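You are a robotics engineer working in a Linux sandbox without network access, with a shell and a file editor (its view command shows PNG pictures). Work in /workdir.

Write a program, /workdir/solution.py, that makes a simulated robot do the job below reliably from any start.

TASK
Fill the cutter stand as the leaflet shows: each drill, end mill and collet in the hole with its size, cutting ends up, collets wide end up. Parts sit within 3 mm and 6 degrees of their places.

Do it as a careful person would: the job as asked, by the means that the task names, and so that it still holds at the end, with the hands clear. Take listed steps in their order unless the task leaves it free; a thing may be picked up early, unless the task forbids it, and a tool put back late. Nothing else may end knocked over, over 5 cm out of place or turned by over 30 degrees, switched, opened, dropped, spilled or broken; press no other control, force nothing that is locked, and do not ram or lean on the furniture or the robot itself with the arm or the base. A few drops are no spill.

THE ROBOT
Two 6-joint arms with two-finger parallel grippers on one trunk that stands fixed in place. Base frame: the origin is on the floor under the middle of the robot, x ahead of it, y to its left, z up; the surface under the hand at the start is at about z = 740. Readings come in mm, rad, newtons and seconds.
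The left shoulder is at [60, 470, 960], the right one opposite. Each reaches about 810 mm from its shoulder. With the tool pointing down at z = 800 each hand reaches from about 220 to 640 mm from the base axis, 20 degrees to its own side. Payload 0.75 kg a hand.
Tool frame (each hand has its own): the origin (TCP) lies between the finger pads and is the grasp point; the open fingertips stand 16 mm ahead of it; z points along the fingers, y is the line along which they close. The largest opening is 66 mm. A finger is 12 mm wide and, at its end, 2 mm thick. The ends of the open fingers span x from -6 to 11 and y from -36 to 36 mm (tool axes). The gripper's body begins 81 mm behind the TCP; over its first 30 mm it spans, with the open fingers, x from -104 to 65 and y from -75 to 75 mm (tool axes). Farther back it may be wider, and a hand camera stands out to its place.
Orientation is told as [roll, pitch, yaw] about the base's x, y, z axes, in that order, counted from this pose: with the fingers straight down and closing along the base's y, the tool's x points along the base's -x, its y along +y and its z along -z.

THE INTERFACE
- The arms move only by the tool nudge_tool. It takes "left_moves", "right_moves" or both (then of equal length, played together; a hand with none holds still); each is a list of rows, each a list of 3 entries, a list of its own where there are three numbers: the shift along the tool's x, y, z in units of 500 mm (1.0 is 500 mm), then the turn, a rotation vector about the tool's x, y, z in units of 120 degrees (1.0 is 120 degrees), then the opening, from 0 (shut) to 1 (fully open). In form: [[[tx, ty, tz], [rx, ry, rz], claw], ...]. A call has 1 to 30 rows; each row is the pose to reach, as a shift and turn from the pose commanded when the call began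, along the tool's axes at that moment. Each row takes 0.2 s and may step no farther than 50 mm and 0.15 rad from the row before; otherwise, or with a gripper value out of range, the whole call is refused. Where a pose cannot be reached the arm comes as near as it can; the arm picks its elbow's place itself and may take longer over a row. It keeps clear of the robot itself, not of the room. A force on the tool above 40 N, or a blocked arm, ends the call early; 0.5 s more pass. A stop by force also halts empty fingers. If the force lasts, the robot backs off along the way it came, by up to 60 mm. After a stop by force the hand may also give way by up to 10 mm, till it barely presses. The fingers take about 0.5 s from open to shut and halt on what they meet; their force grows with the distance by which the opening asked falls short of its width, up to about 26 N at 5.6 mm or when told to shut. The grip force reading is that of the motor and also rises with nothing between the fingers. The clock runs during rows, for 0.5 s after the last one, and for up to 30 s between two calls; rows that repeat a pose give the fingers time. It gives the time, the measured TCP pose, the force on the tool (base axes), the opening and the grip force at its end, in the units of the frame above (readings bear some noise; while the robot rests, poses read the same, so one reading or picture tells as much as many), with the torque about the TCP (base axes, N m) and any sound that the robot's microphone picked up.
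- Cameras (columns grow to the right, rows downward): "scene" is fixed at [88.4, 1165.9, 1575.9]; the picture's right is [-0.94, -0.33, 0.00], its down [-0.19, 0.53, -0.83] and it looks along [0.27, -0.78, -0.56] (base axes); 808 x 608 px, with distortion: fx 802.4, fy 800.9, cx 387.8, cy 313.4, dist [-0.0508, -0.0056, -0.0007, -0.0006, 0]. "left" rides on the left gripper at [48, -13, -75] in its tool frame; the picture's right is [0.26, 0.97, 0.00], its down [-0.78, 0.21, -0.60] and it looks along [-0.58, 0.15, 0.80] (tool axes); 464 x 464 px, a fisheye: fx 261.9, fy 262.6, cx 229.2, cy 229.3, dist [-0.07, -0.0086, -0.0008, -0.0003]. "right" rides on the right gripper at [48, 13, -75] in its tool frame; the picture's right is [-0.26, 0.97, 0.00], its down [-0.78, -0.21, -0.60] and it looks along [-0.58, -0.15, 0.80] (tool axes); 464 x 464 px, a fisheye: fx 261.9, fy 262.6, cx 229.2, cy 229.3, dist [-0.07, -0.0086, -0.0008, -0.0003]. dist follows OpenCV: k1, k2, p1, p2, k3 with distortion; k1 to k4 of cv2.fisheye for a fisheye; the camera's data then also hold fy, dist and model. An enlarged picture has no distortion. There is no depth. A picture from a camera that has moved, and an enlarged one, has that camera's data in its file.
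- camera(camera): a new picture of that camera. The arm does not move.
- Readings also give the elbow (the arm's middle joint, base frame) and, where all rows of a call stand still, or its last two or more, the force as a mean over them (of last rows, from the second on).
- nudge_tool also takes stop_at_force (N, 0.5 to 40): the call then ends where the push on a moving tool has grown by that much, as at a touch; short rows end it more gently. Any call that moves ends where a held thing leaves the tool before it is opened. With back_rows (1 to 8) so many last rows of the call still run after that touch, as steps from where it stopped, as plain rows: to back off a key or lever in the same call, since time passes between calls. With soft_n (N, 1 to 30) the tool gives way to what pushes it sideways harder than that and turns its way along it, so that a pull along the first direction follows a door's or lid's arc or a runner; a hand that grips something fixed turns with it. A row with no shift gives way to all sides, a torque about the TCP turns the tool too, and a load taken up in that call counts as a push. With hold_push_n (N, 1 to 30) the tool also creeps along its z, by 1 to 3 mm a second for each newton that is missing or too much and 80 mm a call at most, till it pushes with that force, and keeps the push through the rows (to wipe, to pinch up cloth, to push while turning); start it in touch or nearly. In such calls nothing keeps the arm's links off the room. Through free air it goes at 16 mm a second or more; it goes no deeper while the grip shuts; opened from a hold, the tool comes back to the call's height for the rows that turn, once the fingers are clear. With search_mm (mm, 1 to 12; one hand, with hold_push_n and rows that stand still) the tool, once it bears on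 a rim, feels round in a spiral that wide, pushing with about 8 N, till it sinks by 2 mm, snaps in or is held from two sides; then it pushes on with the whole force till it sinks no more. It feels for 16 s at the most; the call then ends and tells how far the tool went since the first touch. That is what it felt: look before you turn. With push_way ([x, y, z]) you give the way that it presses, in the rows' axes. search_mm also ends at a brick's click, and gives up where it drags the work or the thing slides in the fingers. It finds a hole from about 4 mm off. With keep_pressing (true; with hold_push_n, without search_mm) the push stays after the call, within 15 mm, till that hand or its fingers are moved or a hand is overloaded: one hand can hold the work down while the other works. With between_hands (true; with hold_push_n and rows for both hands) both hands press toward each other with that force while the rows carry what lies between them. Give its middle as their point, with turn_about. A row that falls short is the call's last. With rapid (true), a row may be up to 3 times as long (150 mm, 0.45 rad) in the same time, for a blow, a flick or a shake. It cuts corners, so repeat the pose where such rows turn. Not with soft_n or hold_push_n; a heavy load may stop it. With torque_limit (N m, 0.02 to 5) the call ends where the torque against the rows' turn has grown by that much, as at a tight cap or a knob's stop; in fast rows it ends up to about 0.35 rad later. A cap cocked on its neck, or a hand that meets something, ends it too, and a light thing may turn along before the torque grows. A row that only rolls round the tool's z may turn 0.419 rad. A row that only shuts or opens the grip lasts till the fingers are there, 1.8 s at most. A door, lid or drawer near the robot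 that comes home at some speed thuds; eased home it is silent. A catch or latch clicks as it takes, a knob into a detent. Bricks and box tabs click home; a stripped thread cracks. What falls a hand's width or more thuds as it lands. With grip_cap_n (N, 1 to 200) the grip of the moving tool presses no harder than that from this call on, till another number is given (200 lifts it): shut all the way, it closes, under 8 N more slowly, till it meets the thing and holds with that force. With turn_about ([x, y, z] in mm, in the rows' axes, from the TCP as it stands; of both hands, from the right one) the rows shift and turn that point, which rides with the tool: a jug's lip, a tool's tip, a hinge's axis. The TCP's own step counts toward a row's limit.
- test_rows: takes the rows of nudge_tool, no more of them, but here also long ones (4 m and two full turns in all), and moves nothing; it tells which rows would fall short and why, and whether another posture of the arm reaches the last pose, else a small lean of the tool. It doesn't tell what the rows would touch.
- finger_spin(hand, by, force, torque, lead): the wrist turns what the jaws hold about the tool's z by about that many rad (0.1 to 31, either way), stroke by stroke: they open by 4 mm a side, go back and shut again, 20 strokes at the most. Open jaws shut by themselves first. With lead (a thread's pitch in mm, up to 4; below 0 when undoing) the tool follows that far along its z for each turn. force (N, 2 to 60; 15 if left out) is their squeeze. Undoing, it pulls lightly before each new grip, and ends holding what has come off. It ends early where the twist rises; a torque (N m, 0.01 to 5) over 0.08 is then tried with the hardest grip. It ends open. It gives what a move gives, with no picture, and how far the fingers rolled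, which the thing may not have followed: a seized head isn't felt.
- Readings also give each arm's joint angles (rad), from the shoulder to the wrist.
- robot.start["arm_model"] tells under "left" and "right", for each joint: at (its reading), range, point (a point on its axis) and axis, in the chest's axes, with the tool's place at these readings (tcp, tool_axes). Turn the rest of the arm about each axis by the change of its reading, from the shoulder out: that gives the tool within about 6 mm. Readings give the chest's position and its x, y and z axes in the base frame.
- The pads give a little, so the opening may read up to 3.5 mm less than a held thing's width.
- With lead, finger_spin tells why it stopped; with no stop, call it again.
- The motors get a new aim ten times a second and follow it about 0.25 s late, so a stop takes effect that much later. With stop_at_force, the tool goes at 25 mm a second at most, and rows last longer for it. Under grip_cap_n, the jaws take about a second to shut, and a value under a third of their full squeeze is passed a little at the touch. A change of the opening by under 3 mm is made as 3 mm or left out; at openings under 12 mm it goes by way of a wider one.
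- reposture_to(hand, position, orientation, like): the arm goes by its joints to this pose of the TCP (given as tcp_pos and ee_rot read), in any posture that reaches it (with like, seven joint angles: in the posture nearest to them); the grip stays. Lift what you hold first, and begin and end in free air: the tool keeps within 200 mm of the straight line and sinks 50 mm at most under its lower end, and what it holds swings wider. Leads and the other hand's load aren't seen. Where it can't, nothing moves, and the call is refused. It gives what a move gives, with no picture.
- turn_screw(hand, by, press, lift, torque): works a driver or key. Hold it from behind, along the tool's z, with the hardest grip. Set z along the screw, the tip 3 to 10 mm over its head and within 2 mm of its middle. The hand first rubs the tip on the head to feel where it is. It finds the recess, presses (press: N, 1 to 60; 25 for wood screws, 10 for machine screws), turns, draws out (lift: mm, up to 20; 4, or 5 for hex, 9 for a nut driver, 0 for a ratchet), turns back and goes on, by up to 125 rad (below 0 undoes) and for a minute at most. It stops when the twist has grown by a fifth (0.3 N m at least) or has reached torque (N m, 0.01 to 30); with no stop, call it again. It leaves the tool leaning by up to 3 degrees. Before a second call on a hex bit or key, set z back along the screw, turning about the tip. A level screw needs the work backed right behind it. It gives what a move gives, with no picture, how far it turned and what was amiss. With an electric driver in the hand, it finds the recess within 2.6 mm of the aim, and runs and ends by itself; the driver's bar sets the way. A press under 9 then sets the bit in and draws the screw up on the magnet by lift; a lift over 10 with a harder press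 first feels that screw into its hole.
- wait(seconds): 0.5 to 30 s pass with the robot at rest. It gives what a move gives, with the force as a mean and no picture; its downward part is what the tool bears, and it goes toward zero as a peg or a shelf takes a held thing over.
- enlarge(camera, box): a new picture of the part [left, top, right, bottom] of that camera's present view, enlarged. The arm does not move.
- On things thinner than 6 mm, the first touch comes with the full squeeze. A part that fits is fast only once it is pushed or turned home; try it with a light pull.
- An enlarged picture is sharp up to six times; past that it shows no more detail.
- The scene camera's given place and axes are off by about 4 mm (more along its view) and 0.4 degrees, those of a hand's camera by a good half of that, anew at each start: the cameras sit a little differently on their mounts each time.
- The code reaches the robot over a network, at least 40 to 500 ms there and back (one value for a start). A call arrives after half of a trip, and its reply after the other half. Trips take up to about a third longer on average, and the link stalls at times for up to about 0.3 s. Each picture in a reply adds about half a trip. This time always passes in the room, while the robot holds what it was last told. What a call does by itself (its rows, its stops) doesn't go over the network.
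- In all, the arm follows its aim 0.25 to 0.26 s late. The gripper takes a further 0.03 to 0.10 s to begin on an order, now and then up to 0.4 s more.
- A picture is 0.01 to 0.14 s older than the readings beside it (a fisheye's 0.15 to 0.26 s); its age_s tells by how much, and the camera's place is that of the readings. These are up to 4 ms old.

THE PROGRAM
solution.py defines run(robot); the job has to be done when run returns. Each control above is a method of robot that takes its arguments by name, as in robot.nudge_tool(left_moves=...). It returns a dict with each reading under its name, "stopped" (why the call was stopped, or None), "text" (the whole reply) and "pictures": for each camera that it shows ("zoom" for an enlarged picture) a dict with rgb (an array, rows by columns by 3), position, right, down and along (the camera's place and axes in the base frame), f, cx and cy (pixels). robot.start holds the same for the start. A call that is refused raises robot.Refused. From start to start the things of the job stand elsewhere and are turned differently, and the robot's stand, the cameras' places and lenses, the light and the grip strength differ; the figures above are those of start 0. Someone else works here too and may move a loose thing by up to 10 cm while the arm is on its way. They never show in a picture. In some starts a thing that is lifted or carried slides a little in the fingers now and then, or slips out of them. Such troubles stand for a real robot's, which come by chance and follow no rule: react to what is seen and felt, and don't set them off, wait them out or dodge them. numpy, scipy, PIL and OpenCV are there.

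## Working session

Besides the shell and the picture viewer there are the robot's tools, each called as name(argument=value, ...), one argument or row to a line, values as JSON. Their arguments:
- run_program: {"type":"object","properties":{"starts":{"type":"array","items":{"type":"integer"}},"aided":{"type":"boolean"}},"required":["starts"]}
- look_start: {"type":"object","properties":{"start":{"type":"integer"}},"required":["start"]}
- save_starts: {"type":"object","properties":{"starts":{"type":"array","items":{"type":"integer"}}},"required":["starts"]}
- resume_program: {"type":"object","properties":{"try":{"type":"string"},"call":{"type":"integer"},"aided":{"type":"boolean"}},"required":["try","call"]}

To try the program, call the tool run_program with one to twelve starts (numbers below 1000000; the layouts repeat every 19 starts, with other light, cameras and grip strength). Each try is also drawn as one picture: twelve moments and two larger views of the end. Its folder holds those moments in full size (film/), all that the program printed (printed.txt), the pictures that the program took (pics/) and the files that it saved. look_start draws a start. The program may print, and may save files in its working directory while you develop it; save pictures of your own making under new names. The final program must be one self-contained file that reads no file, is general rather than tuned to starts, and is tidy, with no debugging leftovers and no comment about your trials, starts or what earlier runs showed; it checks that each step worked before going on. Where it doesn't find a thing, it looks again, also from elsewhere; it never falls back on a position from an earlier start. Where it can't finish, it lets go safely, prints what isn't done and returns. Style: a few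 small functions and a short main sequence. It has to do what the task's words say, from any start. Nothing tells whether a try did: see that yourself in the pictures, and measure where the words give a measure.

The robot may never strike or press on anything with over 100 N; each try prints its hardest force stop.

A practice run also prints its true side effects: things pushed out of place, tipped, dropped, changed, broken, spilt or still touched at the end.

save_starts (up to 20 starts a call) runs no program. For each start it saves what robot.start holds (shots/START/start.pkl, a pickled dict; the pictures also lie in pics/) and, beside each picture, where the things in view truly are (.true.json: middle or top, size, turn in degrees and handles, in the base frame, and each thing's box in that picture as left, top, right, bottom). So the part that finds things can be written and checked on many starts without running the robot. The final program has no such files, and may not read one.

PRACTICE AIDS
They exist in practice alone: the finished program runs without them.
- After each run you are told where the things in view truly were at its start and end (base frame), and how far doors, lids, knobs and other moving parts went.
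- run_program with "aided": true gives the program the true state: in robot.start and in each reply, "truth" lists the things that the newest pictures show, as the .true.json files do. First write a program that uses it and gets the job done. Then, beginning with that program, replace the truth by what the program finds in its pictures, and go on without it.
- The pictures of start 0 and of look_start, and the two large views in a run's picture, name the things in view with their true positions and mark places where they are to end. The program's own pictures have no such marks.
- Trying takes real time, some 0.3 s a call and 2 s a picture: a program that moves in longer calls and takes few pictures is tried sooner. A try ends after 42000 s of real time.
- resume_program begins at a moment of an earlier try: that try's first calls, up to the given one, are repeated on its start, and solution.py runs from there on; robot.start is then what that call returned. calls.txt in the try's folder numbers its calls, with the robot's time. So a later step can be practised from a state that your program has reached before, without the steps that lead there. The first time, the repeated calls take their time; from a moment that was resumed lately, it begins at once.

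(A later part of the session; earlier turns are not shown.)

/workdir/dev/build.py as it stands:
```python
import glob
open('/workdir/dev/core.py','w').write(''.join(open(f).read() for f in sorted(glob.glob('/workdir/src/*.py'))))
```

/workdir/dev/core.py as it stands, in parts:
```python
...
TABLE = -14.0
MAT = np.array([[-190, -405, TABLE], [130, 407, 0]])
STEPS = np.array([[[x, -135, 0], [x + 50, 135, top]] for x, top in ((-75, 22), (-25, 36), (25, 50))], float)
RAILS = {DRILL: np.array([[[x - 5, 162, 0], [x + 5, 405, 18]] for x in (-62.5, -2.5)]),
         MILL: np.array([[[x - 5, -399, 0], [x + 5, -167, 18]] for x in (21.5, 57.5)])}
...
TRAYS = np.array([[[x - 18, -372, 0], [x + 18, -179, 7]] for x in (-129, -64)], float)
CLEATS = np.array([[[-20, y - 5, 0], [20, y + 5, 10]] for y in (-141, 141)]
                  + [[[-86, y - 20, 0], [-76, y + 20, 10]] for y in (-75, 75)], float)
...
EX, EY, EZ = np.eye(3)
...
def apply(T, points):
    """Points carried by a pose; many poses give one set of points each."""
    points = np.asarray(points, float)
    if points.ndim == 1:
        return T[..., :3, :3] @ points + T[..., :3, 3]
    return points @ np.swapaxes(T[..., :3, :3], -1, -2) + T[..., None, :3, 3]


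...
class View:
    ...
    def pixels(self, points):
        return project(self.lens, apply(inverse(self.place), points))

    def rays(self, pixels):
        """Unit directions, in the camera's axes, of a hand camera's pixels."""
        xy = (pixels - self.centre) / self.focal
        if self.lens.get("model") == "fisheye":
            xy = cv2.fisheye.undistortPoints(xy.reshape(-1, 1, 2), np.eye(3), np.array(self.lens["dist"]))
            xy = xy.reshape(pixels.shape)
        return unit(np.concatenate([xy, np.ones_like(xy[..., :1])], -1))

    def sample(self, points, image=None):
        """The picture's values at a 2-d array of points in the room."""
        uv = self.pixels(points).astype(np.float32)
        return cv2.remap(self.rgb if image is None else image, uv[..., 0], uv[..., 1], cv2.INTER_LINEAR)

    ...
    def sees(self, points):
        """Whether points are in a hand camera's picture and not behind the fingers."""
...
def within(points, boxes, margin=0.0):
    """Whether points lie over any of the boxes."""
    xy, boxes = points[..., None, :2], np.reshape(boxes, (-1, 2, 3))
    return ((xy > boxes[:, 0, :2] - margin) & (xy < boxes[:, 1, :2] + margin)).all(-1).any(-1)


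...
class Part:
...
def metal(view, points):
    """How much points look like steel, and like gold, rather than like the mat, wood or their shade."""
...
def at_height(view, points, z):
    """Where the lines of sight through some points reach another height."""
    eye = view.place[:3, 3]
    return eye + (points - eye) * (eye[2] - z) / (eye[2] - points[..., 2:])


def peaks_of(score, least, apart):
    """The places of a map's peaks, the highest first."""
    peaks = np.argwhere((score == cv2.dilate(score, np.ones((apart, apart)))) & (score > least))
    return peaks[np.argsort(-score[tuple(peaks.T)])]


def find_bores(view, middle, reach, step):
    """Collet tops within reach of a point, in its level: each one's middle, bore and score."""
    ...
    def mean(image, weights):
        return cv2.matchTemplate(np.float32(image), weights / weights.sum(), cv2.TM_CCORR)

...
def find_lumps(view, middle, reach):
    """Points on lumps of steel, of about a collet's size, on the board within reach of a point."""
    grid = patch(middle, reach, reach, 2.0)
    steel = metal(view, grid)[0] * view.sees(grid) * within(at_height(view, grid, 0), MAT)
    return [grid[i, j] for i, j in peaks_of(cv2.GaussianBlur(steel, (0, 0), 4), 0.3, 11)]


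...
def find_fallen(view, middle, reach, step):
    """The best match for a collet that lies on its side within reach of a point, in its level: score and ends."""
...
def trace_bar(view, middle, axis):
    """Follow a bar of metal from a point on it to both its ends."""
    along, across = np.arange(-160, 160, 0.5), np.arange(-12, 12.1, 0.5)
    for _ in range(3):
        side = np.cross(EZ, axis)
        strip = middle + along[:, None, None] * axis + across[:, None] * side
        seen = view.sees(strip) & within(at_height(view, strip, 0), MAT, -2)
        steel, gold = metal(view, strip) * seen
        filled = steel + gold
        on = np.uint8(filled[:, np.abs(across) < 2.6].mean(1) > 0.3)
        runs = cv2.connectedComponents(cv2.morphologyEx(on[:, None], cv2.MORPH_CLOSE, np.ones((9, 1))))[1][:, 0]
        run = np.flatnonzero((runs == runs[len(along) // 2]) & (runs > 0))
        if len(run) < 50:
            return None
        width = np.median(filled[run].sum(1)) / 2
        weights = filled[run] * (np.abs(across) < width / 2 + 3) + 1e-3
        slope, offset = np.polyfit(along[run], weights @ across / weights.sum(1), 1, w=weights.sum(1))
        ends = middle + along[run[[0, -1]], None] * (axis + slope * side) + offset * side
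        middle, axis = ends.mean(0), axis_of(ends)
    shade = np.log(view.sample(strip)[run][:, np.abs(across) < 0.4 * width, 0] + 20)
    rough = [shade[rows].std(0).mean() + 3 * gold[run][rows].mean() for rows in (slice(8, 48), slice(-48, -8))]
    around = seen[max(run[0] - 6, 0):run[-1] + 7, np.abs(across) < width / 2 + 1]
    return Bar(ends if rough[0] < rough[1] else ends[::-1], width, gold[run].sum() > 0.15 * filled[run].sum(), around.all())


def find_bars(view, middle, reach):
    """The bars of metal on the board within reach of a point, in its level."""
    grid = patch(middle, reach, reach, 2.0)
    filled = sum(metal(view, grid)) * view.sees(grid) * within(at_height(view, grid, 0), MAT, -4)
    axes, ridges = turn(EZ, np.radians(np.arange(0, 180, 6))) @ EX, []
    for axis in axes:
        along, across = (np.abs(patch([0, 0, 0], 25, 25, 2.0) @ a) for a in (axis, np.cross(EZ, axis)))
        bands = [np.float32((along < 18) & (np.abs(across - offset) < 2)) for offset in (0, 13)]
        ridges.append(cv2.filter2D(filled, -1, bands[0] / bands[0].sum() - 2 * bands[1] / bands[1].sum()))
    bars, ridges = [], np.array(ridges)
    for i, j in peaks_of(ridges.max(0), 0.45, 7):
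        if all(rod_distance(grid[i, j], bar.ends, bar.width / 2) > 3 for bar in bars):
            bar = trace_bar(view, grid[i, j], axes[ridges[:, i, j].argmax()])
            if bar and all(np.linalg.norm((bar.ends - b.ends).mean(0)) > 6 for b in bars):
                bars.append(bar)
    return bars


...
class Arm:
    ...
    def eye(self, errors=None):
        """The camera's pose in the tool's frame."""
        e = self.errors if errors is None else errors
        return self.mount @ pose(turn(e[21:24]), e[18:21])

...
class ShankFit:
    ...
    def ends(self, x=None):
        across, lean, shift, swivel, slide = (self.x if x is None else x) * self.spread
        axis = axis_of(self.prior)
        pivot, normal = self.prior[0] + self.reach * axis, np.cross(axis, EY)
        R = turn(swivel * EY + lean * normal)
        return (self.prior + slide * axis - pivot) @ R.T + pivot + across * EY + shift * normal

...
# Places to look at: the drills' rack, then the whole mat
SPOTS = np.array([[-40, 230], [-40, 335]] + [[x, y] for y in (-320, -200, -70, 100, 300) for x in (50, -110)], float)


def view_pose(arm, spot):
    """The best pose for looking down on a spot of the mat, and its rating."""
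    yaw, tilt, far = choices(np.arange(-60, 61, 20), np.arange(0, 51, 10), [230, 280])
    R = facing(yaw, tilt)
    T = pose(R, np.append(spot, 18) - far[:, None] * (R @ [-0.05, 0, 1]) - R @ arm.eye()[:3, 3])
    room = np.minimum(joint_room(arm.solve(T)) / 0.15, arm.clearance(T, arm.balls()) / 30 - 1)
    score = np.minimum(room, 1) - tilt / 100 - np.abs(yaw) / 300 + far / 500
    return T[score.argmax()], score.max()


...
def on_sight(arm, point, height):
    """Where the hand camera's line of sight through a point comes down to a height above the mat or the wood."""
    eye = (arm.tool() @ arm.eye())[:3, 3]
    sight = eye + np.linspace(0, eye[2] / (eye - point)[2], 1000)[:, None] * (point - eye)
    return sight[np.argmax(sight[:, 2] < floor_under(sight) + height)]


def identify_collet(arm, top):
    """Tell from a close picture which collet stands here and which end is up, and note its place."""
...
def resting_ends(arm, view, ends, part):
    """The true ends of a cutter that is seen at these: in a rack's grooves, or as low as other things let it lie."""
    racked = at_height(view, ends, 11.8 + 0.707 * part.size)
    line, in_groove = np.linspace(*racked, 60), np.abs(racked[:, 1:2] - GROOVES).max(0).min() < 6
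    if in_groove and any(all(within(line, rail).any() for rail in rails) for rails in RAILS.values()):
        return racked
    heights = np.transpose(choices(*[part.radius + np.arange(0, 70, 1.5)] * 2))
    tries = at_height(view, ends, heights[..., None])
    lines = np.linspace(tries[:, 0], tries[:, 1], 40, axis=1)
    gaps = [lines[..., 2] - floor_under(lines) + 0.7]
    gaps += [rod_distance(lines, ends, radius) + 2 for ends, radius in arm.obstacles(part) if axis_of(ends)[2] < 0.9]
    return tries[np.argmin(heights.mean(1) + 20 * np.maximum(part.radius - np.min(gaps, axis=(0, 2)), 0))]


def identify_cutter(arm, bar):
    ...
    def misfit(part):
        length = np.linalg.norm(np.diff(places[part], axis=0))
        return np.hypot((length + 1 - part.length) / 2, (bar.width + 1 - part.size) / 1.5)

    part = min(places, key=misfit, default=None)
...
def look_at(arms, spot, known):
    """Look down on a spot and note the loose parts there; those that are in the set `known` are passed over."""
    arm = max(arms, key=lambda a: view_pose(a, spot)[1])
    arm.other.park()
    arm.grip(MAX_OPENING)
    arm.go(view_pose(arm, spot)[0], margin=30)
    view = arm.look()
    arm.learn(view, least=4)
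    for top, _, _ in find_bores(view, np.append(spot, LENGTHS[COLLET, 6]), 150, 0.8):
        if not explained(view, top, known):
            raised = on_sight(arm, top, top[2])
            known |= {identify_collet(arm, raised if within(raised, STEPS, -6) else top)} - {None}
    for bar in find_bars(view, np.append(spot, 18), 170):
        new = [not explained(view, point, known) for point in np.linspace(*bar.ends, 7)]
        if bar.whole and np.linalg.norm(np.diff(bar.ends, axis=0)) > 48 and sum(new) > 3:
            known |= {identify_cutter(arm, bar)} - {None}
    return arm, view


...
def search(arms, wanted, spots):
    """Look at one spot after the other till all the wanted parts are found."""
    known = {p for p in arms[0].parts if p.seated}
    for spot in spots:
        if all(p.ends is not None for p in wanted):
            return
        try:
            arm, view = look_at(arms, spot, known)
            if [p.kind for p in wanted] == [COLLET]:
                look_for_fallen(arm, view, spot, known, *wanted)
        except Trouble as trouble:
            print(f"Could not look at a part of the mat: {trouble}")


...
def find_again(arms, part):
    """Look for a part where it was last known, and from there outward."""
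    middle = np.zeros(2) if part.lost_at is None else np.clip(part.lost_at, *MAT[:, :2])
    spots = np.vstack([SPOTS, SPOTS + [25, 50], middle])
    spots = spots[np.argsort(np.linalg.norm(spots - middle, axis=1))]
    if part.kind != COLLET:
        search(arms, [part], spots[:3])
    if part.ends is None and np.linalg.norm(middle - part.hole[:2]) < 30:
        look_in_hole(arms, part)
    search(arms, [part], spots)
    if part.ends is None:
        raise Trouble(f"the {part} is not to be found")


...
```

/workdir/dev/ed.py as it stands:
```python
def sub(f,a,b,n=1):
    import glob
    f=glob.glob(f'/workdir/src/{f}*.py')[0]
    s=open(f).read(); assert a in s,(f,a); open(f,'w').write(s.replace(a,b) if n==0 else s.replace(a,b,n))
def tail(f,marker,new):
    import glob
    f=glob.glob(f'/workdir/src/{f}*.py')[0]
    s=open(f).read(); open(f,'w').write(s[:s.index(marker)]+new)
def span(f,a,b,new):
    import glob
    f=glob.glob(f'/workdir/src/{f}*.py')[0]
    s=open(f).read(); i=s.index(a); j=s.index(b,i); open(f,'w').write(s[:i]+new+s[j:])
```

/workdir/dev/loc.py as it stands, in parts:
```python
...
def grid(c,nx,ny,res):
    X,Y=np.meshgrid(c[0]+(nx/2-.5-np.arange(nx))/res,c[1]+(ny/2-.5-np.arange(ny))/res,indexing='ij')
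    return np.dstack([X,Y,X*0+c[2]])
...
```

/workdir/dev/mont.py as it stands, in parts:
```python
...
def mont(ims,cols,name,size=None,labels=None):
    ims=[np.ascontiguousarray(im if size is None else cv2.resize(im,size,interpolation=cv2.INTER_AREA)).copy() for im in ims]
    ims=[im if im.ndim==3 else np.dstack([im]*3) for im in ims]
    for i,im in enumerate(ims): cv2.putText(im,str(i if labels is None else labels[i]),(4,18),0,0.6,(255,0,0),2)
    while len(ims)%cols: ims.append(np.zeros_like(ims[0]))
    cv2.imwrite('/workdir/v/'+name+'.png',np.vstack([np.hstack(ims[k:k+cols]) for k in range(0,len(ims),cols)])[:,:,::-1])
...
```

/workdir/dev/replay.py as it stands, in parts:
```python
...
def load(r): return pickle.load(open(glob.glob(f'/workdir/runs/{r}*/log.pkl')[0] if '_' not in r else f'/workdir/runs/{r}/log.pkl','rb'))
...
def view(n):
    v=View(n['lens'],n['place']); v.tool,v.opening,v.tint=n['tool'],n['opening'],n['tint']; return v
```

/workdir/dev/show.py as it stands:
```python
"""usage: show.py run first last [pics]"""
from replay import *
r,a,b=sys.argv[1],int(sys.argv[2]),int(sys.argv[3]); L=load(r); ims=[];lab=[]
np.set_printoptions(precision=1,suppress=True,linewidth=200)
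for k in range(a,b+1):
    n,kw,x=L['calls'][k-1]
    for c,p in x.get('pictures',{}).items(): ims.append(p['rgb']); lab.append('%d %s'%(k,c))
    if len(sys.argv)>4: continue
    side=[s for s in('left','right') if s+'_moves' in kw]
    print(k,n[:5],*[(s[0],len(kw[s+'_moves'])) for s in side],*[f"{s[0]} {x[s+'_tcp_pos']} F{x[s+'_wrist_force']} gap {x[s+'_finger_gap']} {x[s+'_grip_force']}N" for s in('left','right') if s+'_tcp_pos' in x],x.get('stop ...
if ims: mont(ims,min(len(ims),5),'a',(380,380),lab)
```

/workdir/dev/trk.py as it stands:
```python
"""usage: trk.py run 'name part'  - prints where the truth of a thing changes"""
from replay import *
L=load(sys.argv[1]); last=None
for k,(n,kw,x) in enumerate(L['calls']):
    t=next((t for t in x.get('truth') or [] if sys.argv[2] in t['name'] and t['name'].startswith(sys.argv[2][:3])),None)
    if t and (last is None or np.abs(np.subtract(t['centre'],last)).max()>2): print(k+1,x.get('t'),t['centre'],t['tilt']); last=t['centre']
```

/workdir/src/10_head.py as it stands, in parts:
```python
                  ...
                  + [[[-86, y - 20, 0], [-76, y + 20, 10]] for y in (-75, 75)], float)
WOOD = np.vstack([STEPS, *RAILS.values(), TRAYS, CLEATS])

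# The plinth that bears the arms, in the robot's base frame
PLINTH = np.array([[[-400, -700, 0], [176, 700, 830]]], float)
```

```bash
cd /workdir && cut -c1-150 runs/036_start140/out.txt | head -70
```

```text
[1] take l 9 mm drill [-98.2 388.5  18.2  26.8 388.5  18.2] 70/28/5
[6]   pre [0.88, 0.88] err [-0.7  0.4 -0.1] dtilt 0
[9]   gap l 7.8
[10] no no way to lay it
[12]   set down [-97.4 387.5  18.   27.6 387.7  18.1]
[16] take l 8 mm drill [-96.8 283.6  17.5  20.2 284.1  17.5] 56/28/5
[21]   pre [0.7, 0.8] err [-0.1  1.   0.6] dtilt -0
[24]   gap l 6.8
[25] no no way to lay it
[27]   set down [-96.  282.6  17.4  21.  281.4  17.4]
[31] take l 7 mm drill [-94.9 213.2  16.7  14.1 213.5  16.7] 56/28/5
[35]   pre [0.85, 0.85] err [-0.2  0.2  0.3] dtilt 0
[38]   gap l 5.8
[39] no no way to lay it
[41]   set down [-94.9 212.7  16.7  14.1 213.   16.7]
[45] take l 6 mm drill [-91.7 353.9  16.    1.3 353.9  16. ] 50/36/5
[49]   pre [0.7, 0.78] err [-1.   0.1  0.1] dtilt 0
[52]   gap l 4.8
[53] no no way to lay it
[55]   set down [-91.1 352.9  15.9   1.9 353.   16. ]
[59] take r 16 mm end mill [  -6.9 -261.8   23.1   85.  -263.6   23.1] 47/-0/8
[64]   pre [0.66, 0.76] err [-0.5  0.6  0. ] dtilt 0
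[67]   gap r 15.2
[73] LAID 16 mm end mill [  16.8 -434.3   -3.   103.2 -465.7   -3. ] 0.23
[73] take r 6 mm end mill [  11.5 -222.3   16.    68.5 -223.2   16. ] 28/-0/8
[78]   pre [0.75, 0.79] err [-0.9  0.3  0. ] dtilt 0
[83] PRINT Trouble: the fingers shut to 0.0 mm on the 6 mm end mill
[85] look [  39.3 -223.3]
[90]   collet 12 mm collet [ -63.9 -340.1] [(np.float64(12.0), 0.98)] err [-0.7  0.1  0. ] dtilt 0
[91]   collet 10 mm collet [ -35.1 -222.5] [(np.float64(10.3), 0.97)] err [-0.5  0.2  0. ] dtilt 0
[92]   cutter 14 mm end mill [  -4.8 -347.3   83.6 -344.8] True dL 0.8 dw 0.3 err [-1.2  0.8  0.3] dtilt 0
[93]   cutter 10 mm end mill [   2.6 -304.6   73.6 -303.6] True dL -0.2 dw -0.6 err [-1.2  0.5  0.1] dtilt 0
[94]   cutter 12 mm end mill [  -2.4 -182.6   80.6 -184. ] True dL 0.8 dw -1.2 err [-1.  -0.2 -0.3] dtilt 0
[95]   cutter 6 mm end mill [   9.6 -223.4   65.1 -223.8] True dL -0.1 dw -0.7 err [-1.2  0.1 -0. ] dtilt 0
[96]   cutter 8 mm end mill [   7.1 -384.8   67.6 -382.2] True dL 0.1 dw 0.2 err [-1.   0.9  0.5] dtilt 0
[96] take r 6 mm end mill [  11.1 -223.2   16.    68.1 -223.1   16. ] 29/-10/8
[100]   pre [0.73, 0.82] err [-1.5  0.3  0. ] dtilt 0
[103]   gap r 4.8
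[104] no no way to lay it
[106]   set down [  11.4 -223.2   16.    68.4 -223.4   16. ]
[110] take r 6 mm collet [ -89.  -383.2    0.   -89.  -383.2   34. ] 31/80/5
[115]   collet 6 mm collet [ -89.5 -383.2] [(np.float64(5.8), 0.84)] err [-0.9  0.2  0. ] dtilt 0
[115]   pre [] err [-0.9  0.2  0. ] dtilt 0
[118]   gap r 24.4
[119] no no way to lay it
[121]   set down [-150.  -15.    0. -150.  -15.   34.]
[125] take r 16 mm collet [-137.7 -386.     0.  -137.7 -386.    34. ] 31/50/5
[130]   collet 16 mm collet [-138.2 -386. ] [(np.float64(16.1), 0.92)] err [-0.8  0.   0. ] dtilt 0
[130]   pre [] err [-0.8  0.   0. ] dtilt 0
[133]   gap r 24.4
[141] LAID 16 mm collet [ -60. -510.  -11.  -60. -510.   23.] 1.08
[141] take r 12 mm collet [ -63.9 -340.1    0.   -63.9 -340.1   34. ] 31/50/5
[147]   collet 12 mm collet [ -63.9 -340.1] [(np.float64(12.1), 0.96)] err [-1.4  0.1  0. ] dtilt 0
[147]   pre [] err [-1.4  0.1  0. ] dtilt 0
[150]   gap r 24.4
[157] LAID 12 mm collet [  34.2 -504.2   -1.4   45.8 -535.8    3.4] 0.52
[162] SPOT [-110.  300.]
[166] SPOT [ 50. 300.]
[171] SPOT [-110.  480.]
[177] SPOT [ 50. 480.]
[184] SPOT [  50. -320.]
[189] SPOT [-110. -320.]
[194] SPOT [  50. -480.]
[203] SPOT [-110. -480.]
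[208] real time 614
```

```bash
cd /workdir/dev && python3 show.py 036_start140 74 84 | cut -c1-200 | sed 's/l \[.*N r \[/r [/' ; python3 show.py 036_start140 97 104 | cut -c1-200 | sed 's/l \[.*N r \[/r [/'; python3 trk.py 036_start140 'six millimetre end'; python3 show.py 036_start140 178 206 p
```

```text
74 nudge ('l', 7) r [570.3, -418.9, 832.1] F[-1.9, -1.6, -0.8] gap 27.2 0.0N  
75 nudge ('r', 4) r [570.6, -418.7, 832.1] F[2.2, -0.1, -0.4] gap 19.2 0.1N  
76 nudge ('r', 15) r [548.6, -194.5, 814.9] F[-5.8, -3.5, -1.0] gap 19.2 0.0N  
77 wait r [548.7, -194.6, 815.0] F[-6.1, -3.2, -1.6] gap 19.2 0.0N  
78 camer  
79 nudge ('r', 12) r [548.7, -195.9, 792.9] F[-14.8, -8.8, 1.4] gap 19.2 0.1N  
80 nudge ('r', 9) r [551.8, -193.3, 787.9] F[-1.4, -1.6, 3.0] gap 19.2 0.0N  
81 nudge ('r', 4) r [553.5, -194.1, 789.7] F[-3.8, -2.8, 6.0] gap 0.0 24.4N  
82 nudge ('r', 4) r [553.0, -194.4, 789.8] F[-2.4, -1.5, 0.4] gap 19.0 0.0N  
83 nudge ('r', 13) r [553.1, -190.3, 833.9] F[10.1, 5.3, -0.7] gap 19.0 0.1N  
84 wait r [553.2, -190.4, 833.9] F[9.8, 6.6, -0.2] gap 19.0 0.1N  
97 nudge ('r', 4) r [551.0, -210.1, 977.7] F[-0.5, -0.4, -1.1] gap 19.0 0.0N  
98 nudge ('r', 13) r [550.5, -195.6, 811.4] F[1.6, -0.1, -1.7] gap 19.0 0.1N  
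99 wait r [551.3, -195.1, 811.1] F[6.9, 3.8, -1.1] gap 19.0 0.1N  
100 camer  
101 nudge ('r', 9) r [551.7, -195.0, 787.5] F[10.1, 7.1, -1.2] gap 19.0 0.1N  
102 nudge ('r', 8) r [549.2, -196.3, 776.7] F[-4.6, -3.2, -1.2] gap 19.0 0.1N  
103 nudge ('r', 4) r [549.0, -195.1, 776.9] F[2.8, 0.8, -0.3] gap 4.8 32.6N  
104 nudge ('r', 12) r [550.9, -195.3, 817.3] F[-2.9, -2.7, -1.3] gap 4.8 33.0N  
1 241.8 [548.0, -193.0, 770.0] 90
104 456.2 [550.0, -193.0, 811.0] 90
107 461.5 [548.0, -194.0, 795.0] 90
108 465.0 [549.0, -193.0, 770.0] 90
```

View /workdir/v/a.png

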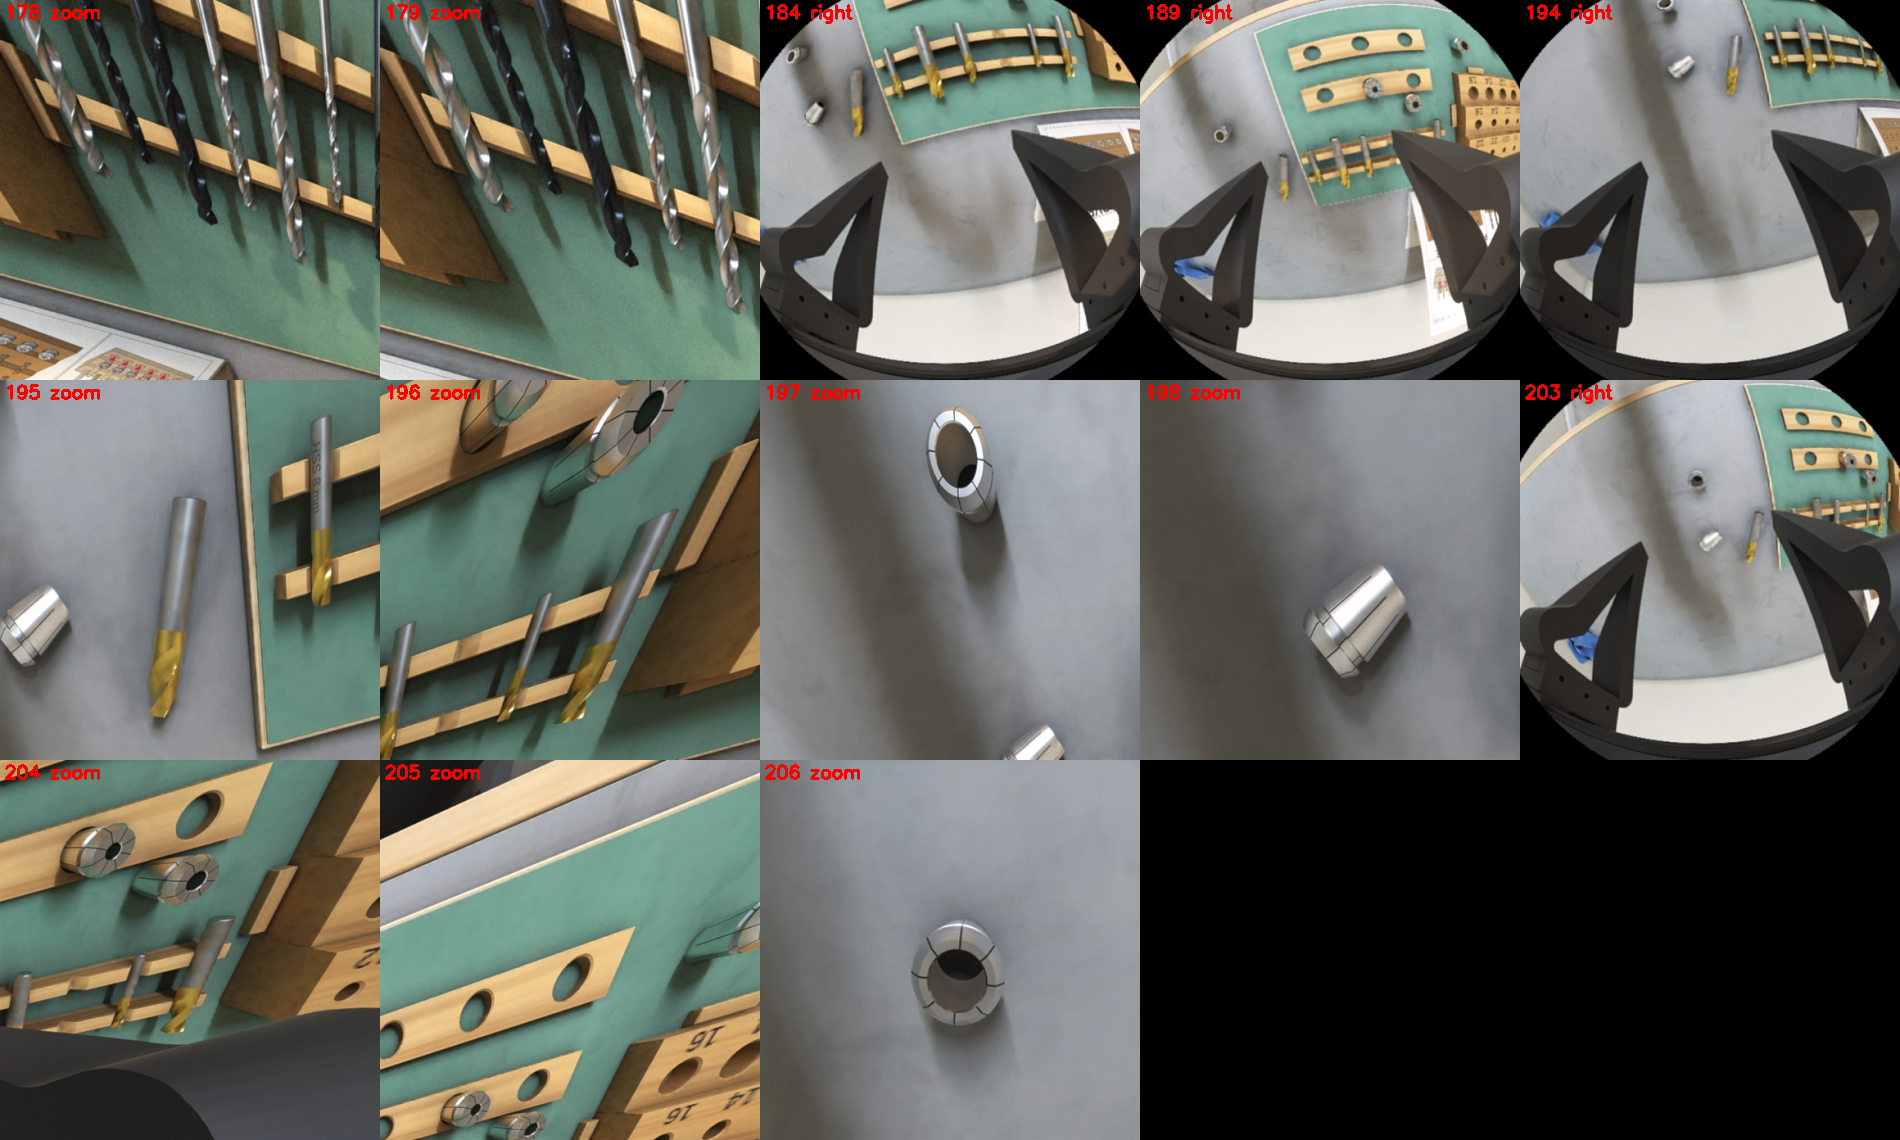

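```bash
cd /workdir/dev && cat > t72.py <<'E'
from replay import *
def busy(v):
    g=cv2.GaussianBlur(v.rgb,(0,0),1.0); 
    g=np.log(g+20)
    d=np.linalg.norm(g-cv2.GaussianBlur(g,(0,0),2.0),axis=2)
    return d
L=load('036_start140'); ims=[]
for n in L['notes']:
    if n['tag']=='view' and n['call'] in(171,194,195,198,203,206):
        v=view(n); d=busy(v); print(n['call'],v.rgb.shape,np.median(d))
        ims+=[v.rgb.astype(np.uint8),np.uint8(np.clip(d*255/.06,0,255))]
mont(ims,4,'a',(460,460))
E
python3 t72.py
```

```text
171 (464, 464, 3) 0.017154781
194 (464, 464, 3) 0.00833494
195 (464, 464, 3) 0.0051331734
198 (464, 464, 3) 0.0039009023
203 (464, 464, 3) 0.008775616
206 (464, 464, 3) 0.0031077347
```

View /workdir/v/a.png

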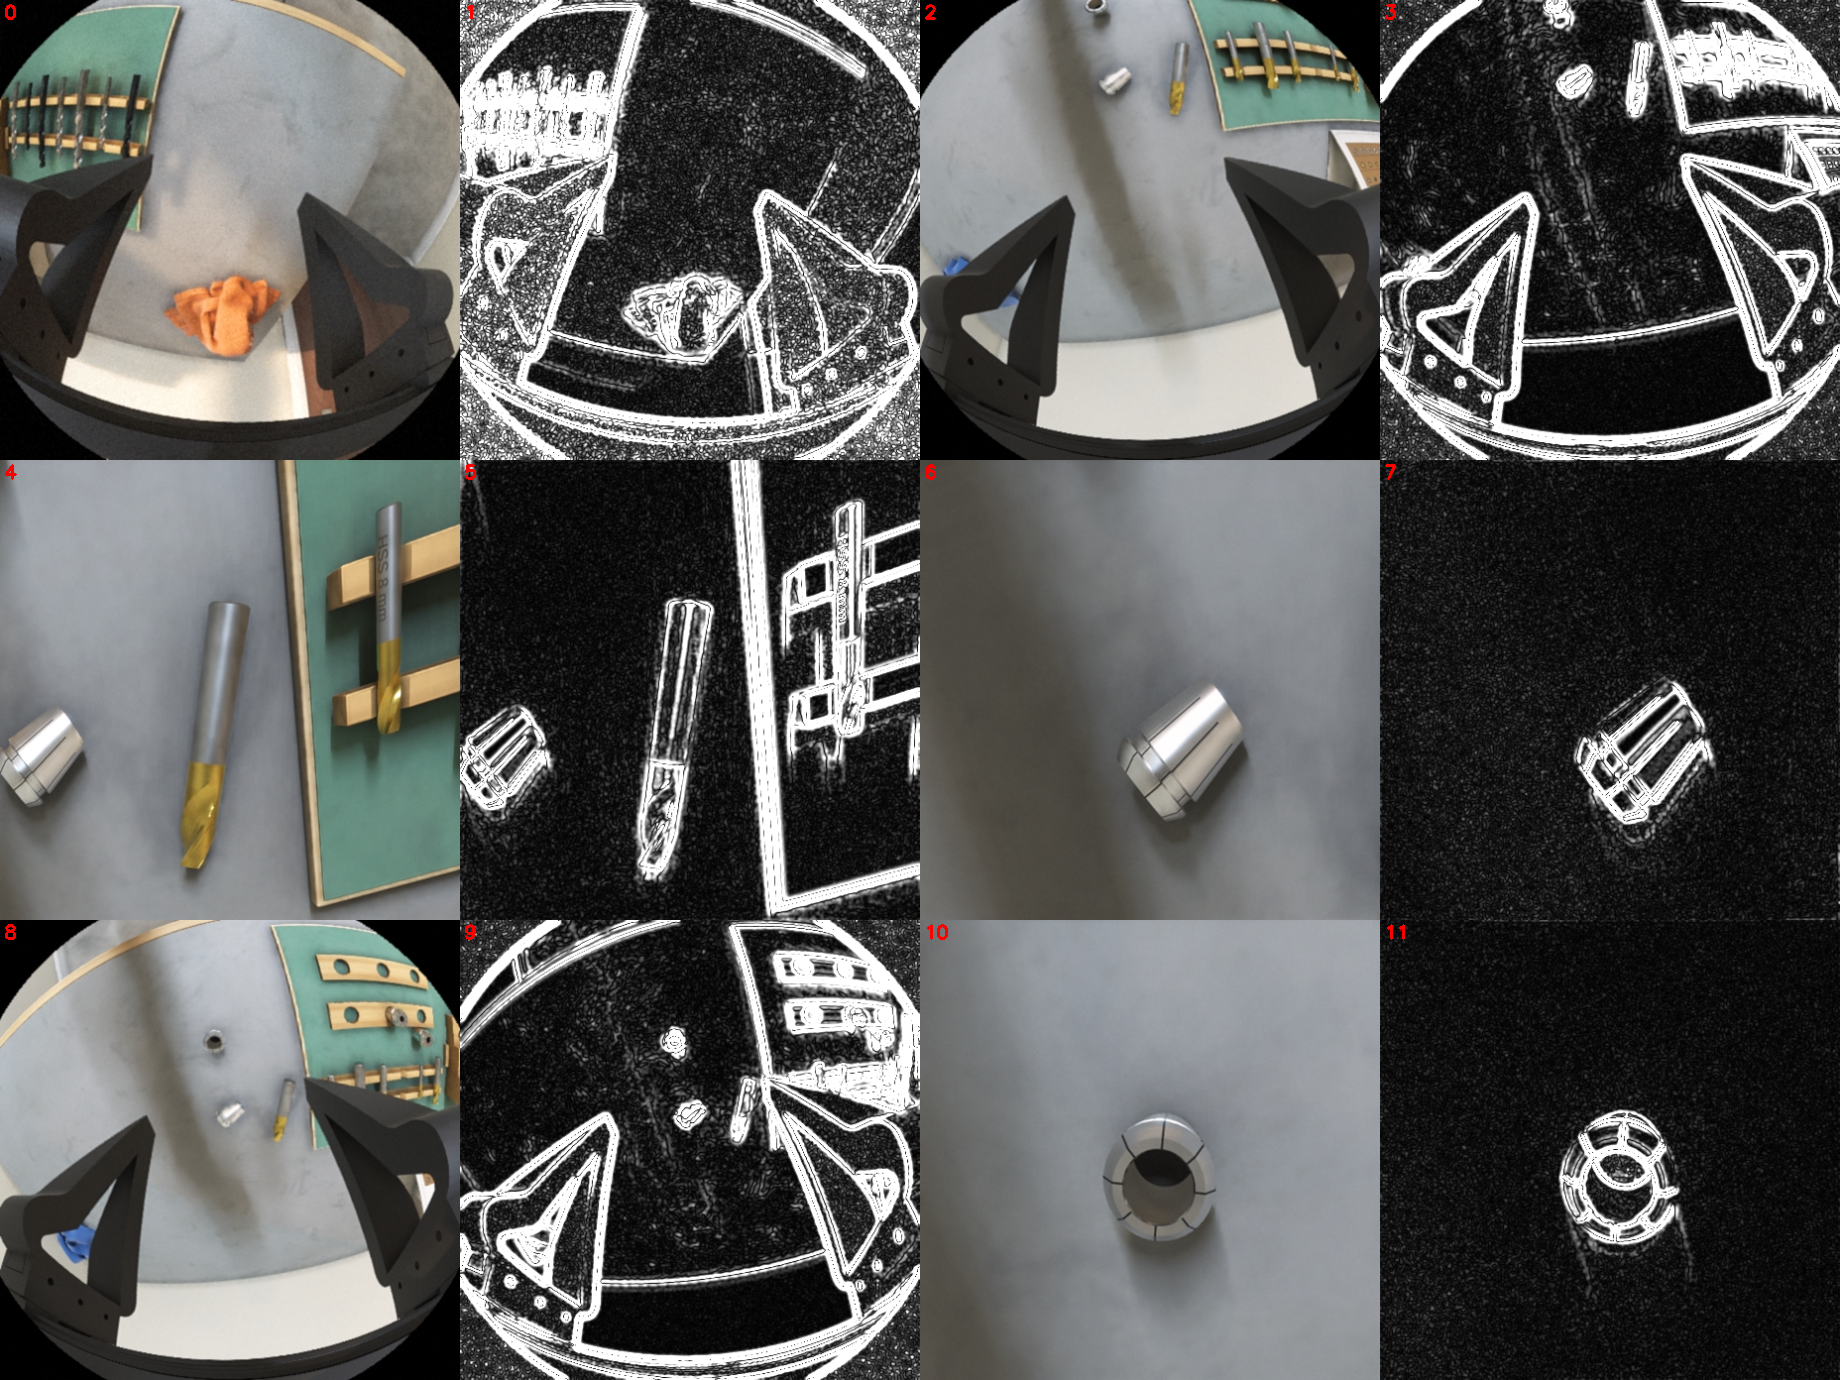

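```bash
cd /workdir && cat > dev/e_.py <<'E'
from ed import *
sub('10','''WOOD = np.vstack([STEPS, *RAILS.values(), TRAYS, CLEATS])
''','''WOOD = np.vstack([STEPS, *RAILS.values(), TRAYS, CLEATS])

# The part of the table on which a fallen part is sought: beside the mat, but not behind it at the leaflet
TABLE_TOP = np.array([[[-215, -640, TABLE], [135, 640, TABLE]], [[0, -640, TABLE], [300, -330, TABLE]],
                      [[0, 330, TABLE], [300, 640, TABLE]]])
''')
sub('36','''def peaks_of(''','''@functools.lru_cache(1)
def busy_ground(view):
    """A picture's mask: 1 on the board and, as the table is as grey as steel, on what shows sharp detail there."""
    points = apply(view.place, view.rays(np.dstack(np.indices(view.rgb.shape[:2], float)[::-1])))
    top, bottom = at_height(view, points, 0), at_height(view, points, TABLE)
    pixel = (view.place[2, 3] - TABLE) / view.focal[0]
    board, near_board = (within(top, MAT, margin) | within(bottom, MAT, margin) for margin in (-2, 2 + 3 * pixel))
    shade = np.log(cv2.GaussianBlur(view.rgb, (0, 0), 1) + 20)
    detail = cv2.GaussianBlur(np.linalg.norm(shade - cv2.GaussianBlur(shade, (0, 0), 2), axis=2), (0, 0), 1)
    sharp = (detail > 0.015 + 2 * np.percentile(detail, 15)) & ~near_board & view.sees(bottom)
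    wide, narrow = (cv2.getStructuringElement(cv2.MORPH_ELLIPSE, (n, n)) for n in (int(10 / pixel) | 1, 5))
    return np.maximum(board, cv2.erode(cv2.morphologyEx(np.float32(sharp | board), cv2.MORPH_CLOSE, wide), narrow))


def loose_metal(view, points):
    """The steel and the gold of things on the board or the table at some points, and which of these are in sight."""
    seen = view.sees(points) & within(at_height(view, points, TABLE), TABLE_TOP)
    return *(metal(view, points) * (seen * view.sample(points, busy_ground(view)))), seen


def peaks_of(''')
sub('36','''of about a collet's size, on the board within reach''','''of about a collet's size, within reach''')
sub('36','''    steel = metal(view, grid)[0] * view.sees(grid) * within(at_height(view, grid, 0), MAT)
    return [grid[i, j] for i, j in peaks_of(cv2.GaussianBlur(steel, (0, 0), 4), 0.3, 11)]
''','''    return [grid[i, j] for i, j in peaks_of(cv2.GaussianBlur(loose_metal(view, grid)[0], (0, 0), 4), 0.3, 11)]
''')
sub('36','''        seen = view.sees(strip) & within(at_height(view, strip, 0), MAT, -2)
        steel, gold = metal(view, strip) * seen
''','''        steel, gold, seen = loose_metal(view, strip)
''')
sub('36','''The bars of metal on the board within''','''The bars of metal within''')
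sub('36','''    filled = sum(metal(view, grid)) * view.sees(grid) * within(at_height(view, grid, 0), MAT, -4)
''','''    filled = sum(loose_metal(view, grid)[:2])
''')
sub('56','''a height above the mat or the wood."""''','''a height above what lies under it."""''')
sub('56','np.linspace(0, eye[2] / (eye - point)[2], 1000)','np.linspace(0, (eye[2] - TABLE) / (eye - point)[2], 1000)')
sub('56','part.radius + np.arange(0, 70, 1.5)','part.radius + np.arange(TABLE, 70, 1.4)')
sub('56','''        return np.hypot((length + 1 - part.length) / 2, (bar.width + 1 - part.size) / 1.5)
''','''        width = bar.width * length / np.linalg.norm(np.diff(bar.ends, axis=0))
        return np.hypot((length + 1 - part.length) / 2, (width + 1 - part.size) / 1.5)
''')
sub('56','''            raised = on_sight(arm, top, top[2])
            known |= {identify_collet(arm, raised if within(raised, STEPS, -6) else top)} - {None}
''','''            met = on_sight(arm, top, top[2])
            on_mat = within(met, MAT) and not within(met, STEPS, -6)
            known |= {identify_collet(arm, top if on_mat else met)} - {None}
''')
sub('56','''for x in (50, -110)], float)
''','''for x in (50, -110)], float)
TABLE_SPOTS = np.array([[x, y] for y in (-490, 490) for x in (110, -110)], float)
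''')
sub('56','looking down on a spot of the mat,','looking down on a spot,')
sub('56','Could not look at a part of the mat:','Could not look at a spot:')
sub('58','''    middle = np.zeros(2) if part.lost_at is None else np.clip(part.lost_at, *MAT[:, :2])
    spots = np.vstack([SPOTS, SPOTS + [25, 50], middle])
''','''    middle = np.zeros(2) if part.lost_at is None else part.lost_at
    spots = np.vstack([SPOTS, SPOTS + [25, 50], TABLE_SPOTS, middle])
''')
E
cd dev && python3 e_.py && cd .. && python3 dev/build.py && cd dev && cat > t73.py <<'E'
from replay import *
import time
L=load(sys.argv[1]); ims=[]; want=[int(a) for a in sys.argv[2:]]
for n in L['notes']:
    if n['tag']=='view' and n['call'] in want:
        v=view(n); t=time.time(); m=busy_ground(v); t=time.time()-t
        im=v.rgb.copy(); im[...,0]=im[...,0]*(1-.35*(1-m)); im[...,2]*=(1-.5*(1-m)); im=np.ascontiguousarray(im.astype(np.uint8))
        c=at_height(v,apply(v.place,v.rays(np.array([[232.,150 if 'model' in v.lens else 232]])))[0],18)
        for b in find_bars(v,c,170):
            p=v.pixels(b.ends).astype(int); cv2.arrowedLine(im,tuple(p[0].tolist()),tuple(p[1].tolist()),(255,0,0) if b.whole else (0,0,255),1)
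            if not within(b.ends,MAT).all(): print(n['call'],'%.2fs'%t,b.ends[:,:2].ravel(),round(np.linalg.norm(b.ends[1]-b.ends[0]),1),round(b.width,1),b.gold,b.whole)
        for p in find_lumps(v,c-6*EZ,130): cv2.circle(im,tuple(v.pixels(p).astype(int).tolist()),4,(255,0,255),1)
        ims.append(im)
mont(ims,3,'a',(560,560))
E
python3 t73.py 036_start140 171 184 194 195 198 203
```

```text
171 0.10s [ -14.05  417.39 -186.05  418.21] 172.0 13.0 False False
184 0.10s [ 129.04 -329.06  128.24 -405.55] 76.5 5.4 False False
194 0.09s [ 132.53 -345.47  129.13 -416.89] 71.5 9.0 False False
194 0.09s [ -30.81 -419.43  130.15 -415.75] 161.0 9.0 False False
194 0.09s [  14.77 -430.38   99.8  -469.31] 93.5 18.8 True True
194 0.09s [ -22.16 -504.84  -62.31 -515.72] 41.6 22.2 False False
195 0.07s [ -10.35 -415.94  132.65 -415.33] 143.0 6.0 False False
195 0.07s [  17.36 -436.35  102.46 -467.14] 90.5 15.2 True True
195 0.07s [ 130.75 -354.85  129.91 -418.84] 64.0 5.4 False False
203 0.09s [-181.4  -416.66   -9.4  -416.28] 172.0 6.9 False False
203 0.09s [   2.12 -436.39   92.48 -468.81] 96.0 16.8 True False
203 0.09s [ -39.08 -509.87  -77.57 -511.04] 38.5 19.9 False True
```

View /workdir/v/a.png

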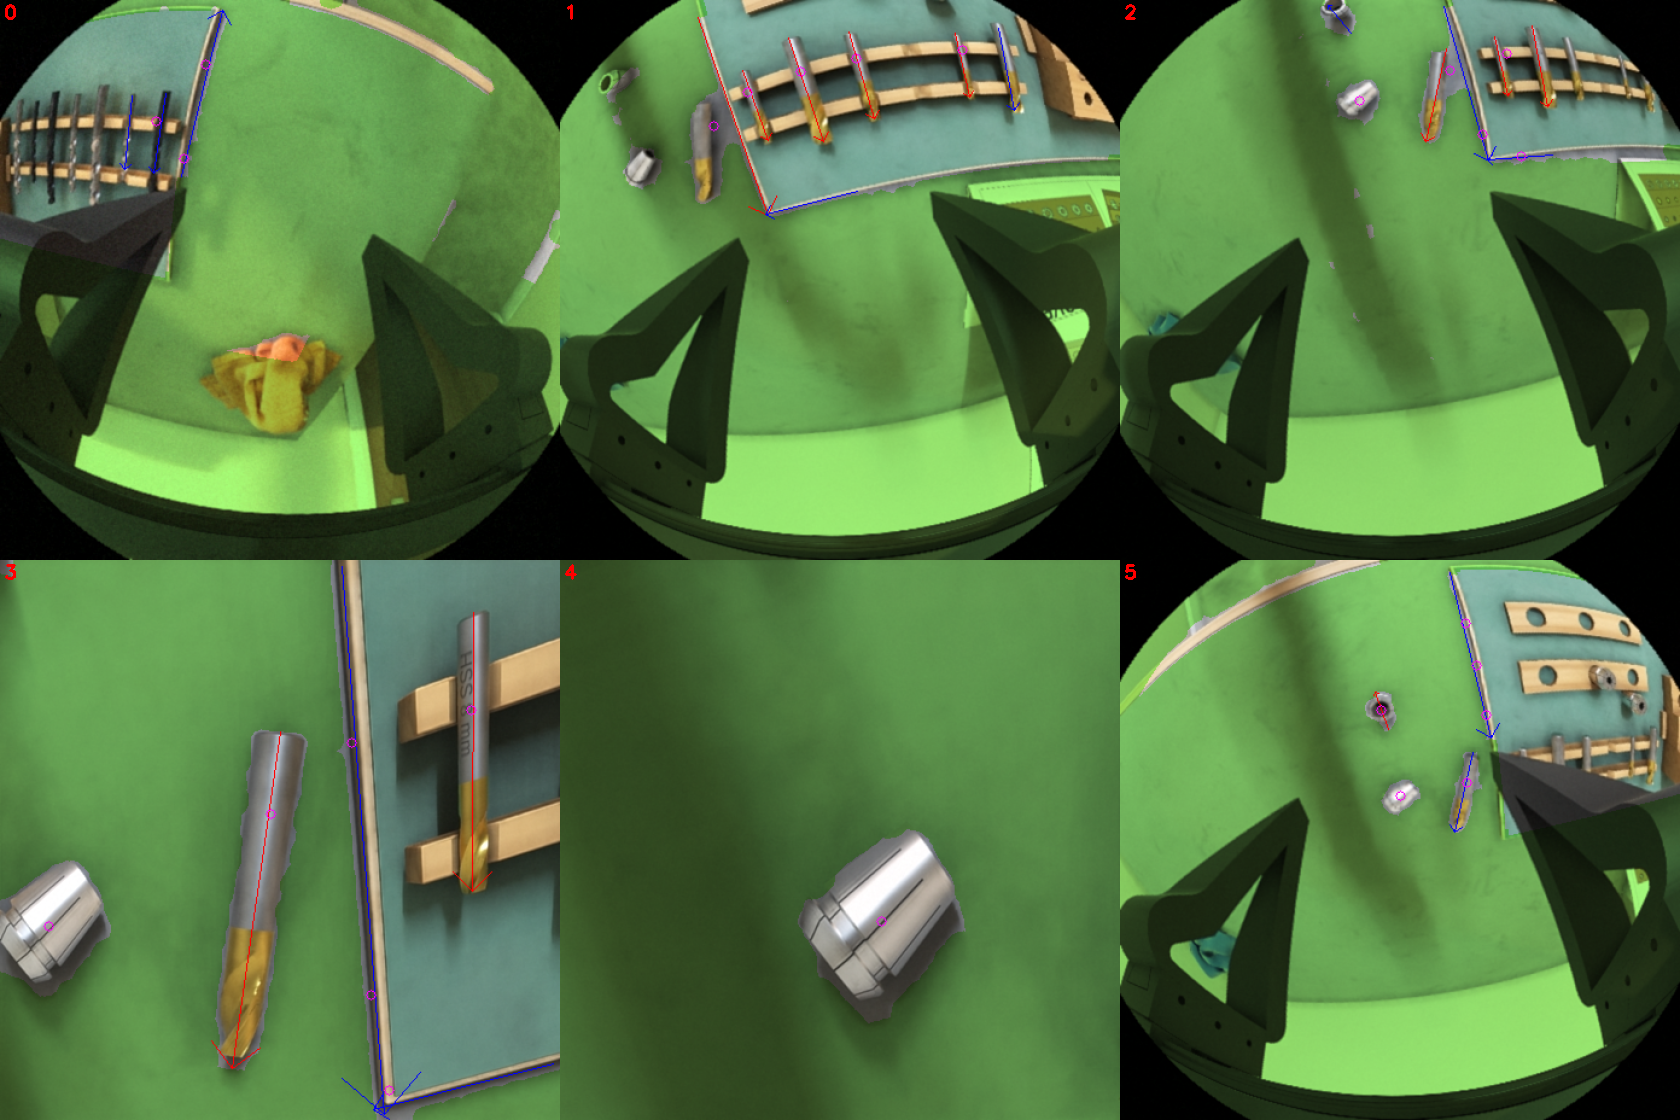

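```bash
cd /workdir/dev && cat > t74.py <<'E'
from replay import *
L=load('036_start140')
for n in L['notes']:
    if n['tag']=='view' and n['call'] in (194,195,198,206):
        v=view(n); print(n['call'],'eye',v.place[:3,3],n['S'])
        if n['call']<196:
            for b in find_bars(v,np.array([50,-480,18.]),100):
                if b.gold: e=at_height(v,b.ends,-6); print(e.ravel(),e.mean(0),np.linalg.norm(e[1]-e[0]))
        if n['call']==198: s,e=find_fallen(v,np.array([40,-518,-2.]),12,.4); print(s,e.mean(0))
        if n['call']==206: print(find_bores(v,np.array([-62,-510,20.]),8,.35))
for t in L['calls'][205][2]['truth']: print(t['name'],np.array(t['centre'])-n['S'])
E
python3 t74.py
```

```text
194 eye [  35.92 -479.95  298.51] [509.6  30.  754. ]
[   4.26 -374.31   -6.     70.99 -376.49   -6.  ] [  37.63 -375.4    -6.  ] 66.76193168152359
[  13.07 -426.33   -6.    105.45 -468.43   -6.  ] [  59.26 -447.38   -6.  ] 101.52532909882206
195 eye [  36.02 -479.95  298.51] [509.6  30.  754. ]
[  15.97 -432.7    -6.    107.84 -465.94   -6.  ] [  61.9  -449.32   -6.  ] 97.70035978861738
[   4.79 -374.39   -6.     73.18 -374.93   -6.  ] [  38.98 -374.66   -6.  ] 68.39026505609905
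198 eye [  36.02 -479.95  298.61] [509.6  30.  754. ]
0.5420631638791615 [  42.8 -518.8   -2. ]
206 eye [-122.61 -480.3   298.94] [509.6  30.  754. ]
[(array([ -60.6, -510.7,   20. ]), np.float64(16.081543359845146), np.float32(0.78328127))]
six millimetre collet [-150.6  -16.    17. ]
eight millimetre collet [ -64.6 -275.    17. ]
ten millimetre collet [ -35.6 -222.    17. ]
twelve millimetre collet [  42.4 -518.    -2. ]
fourteen millimetre collet [-125.6 -119.    17. ]
sixteen millimetre collet [ -61.6 -510.     3. ]
six millimetre end mill [  39.4 -223.    16. ]
eight millimetre end mill [  38.4 -383.    18. ]
ten millimetre end mill [  38.4 -303.    19. ]
twelve millimetre end mill [  38.4 -183.    20. ]
fourteen millimetre end mill [  38.4 -343.    22. ]
sixteen millimetre end mill [  58.4 -449.    -6. ]
six millimetre jobber drill [-45.6 353.   16. ]
seven millimetre jobber drill [-38.6 213.   17. ]
eight millimetre jobber drill [-35.6 283.   18. ]
nine millimetre jobber drill [-35.6 388.   18. ]
```

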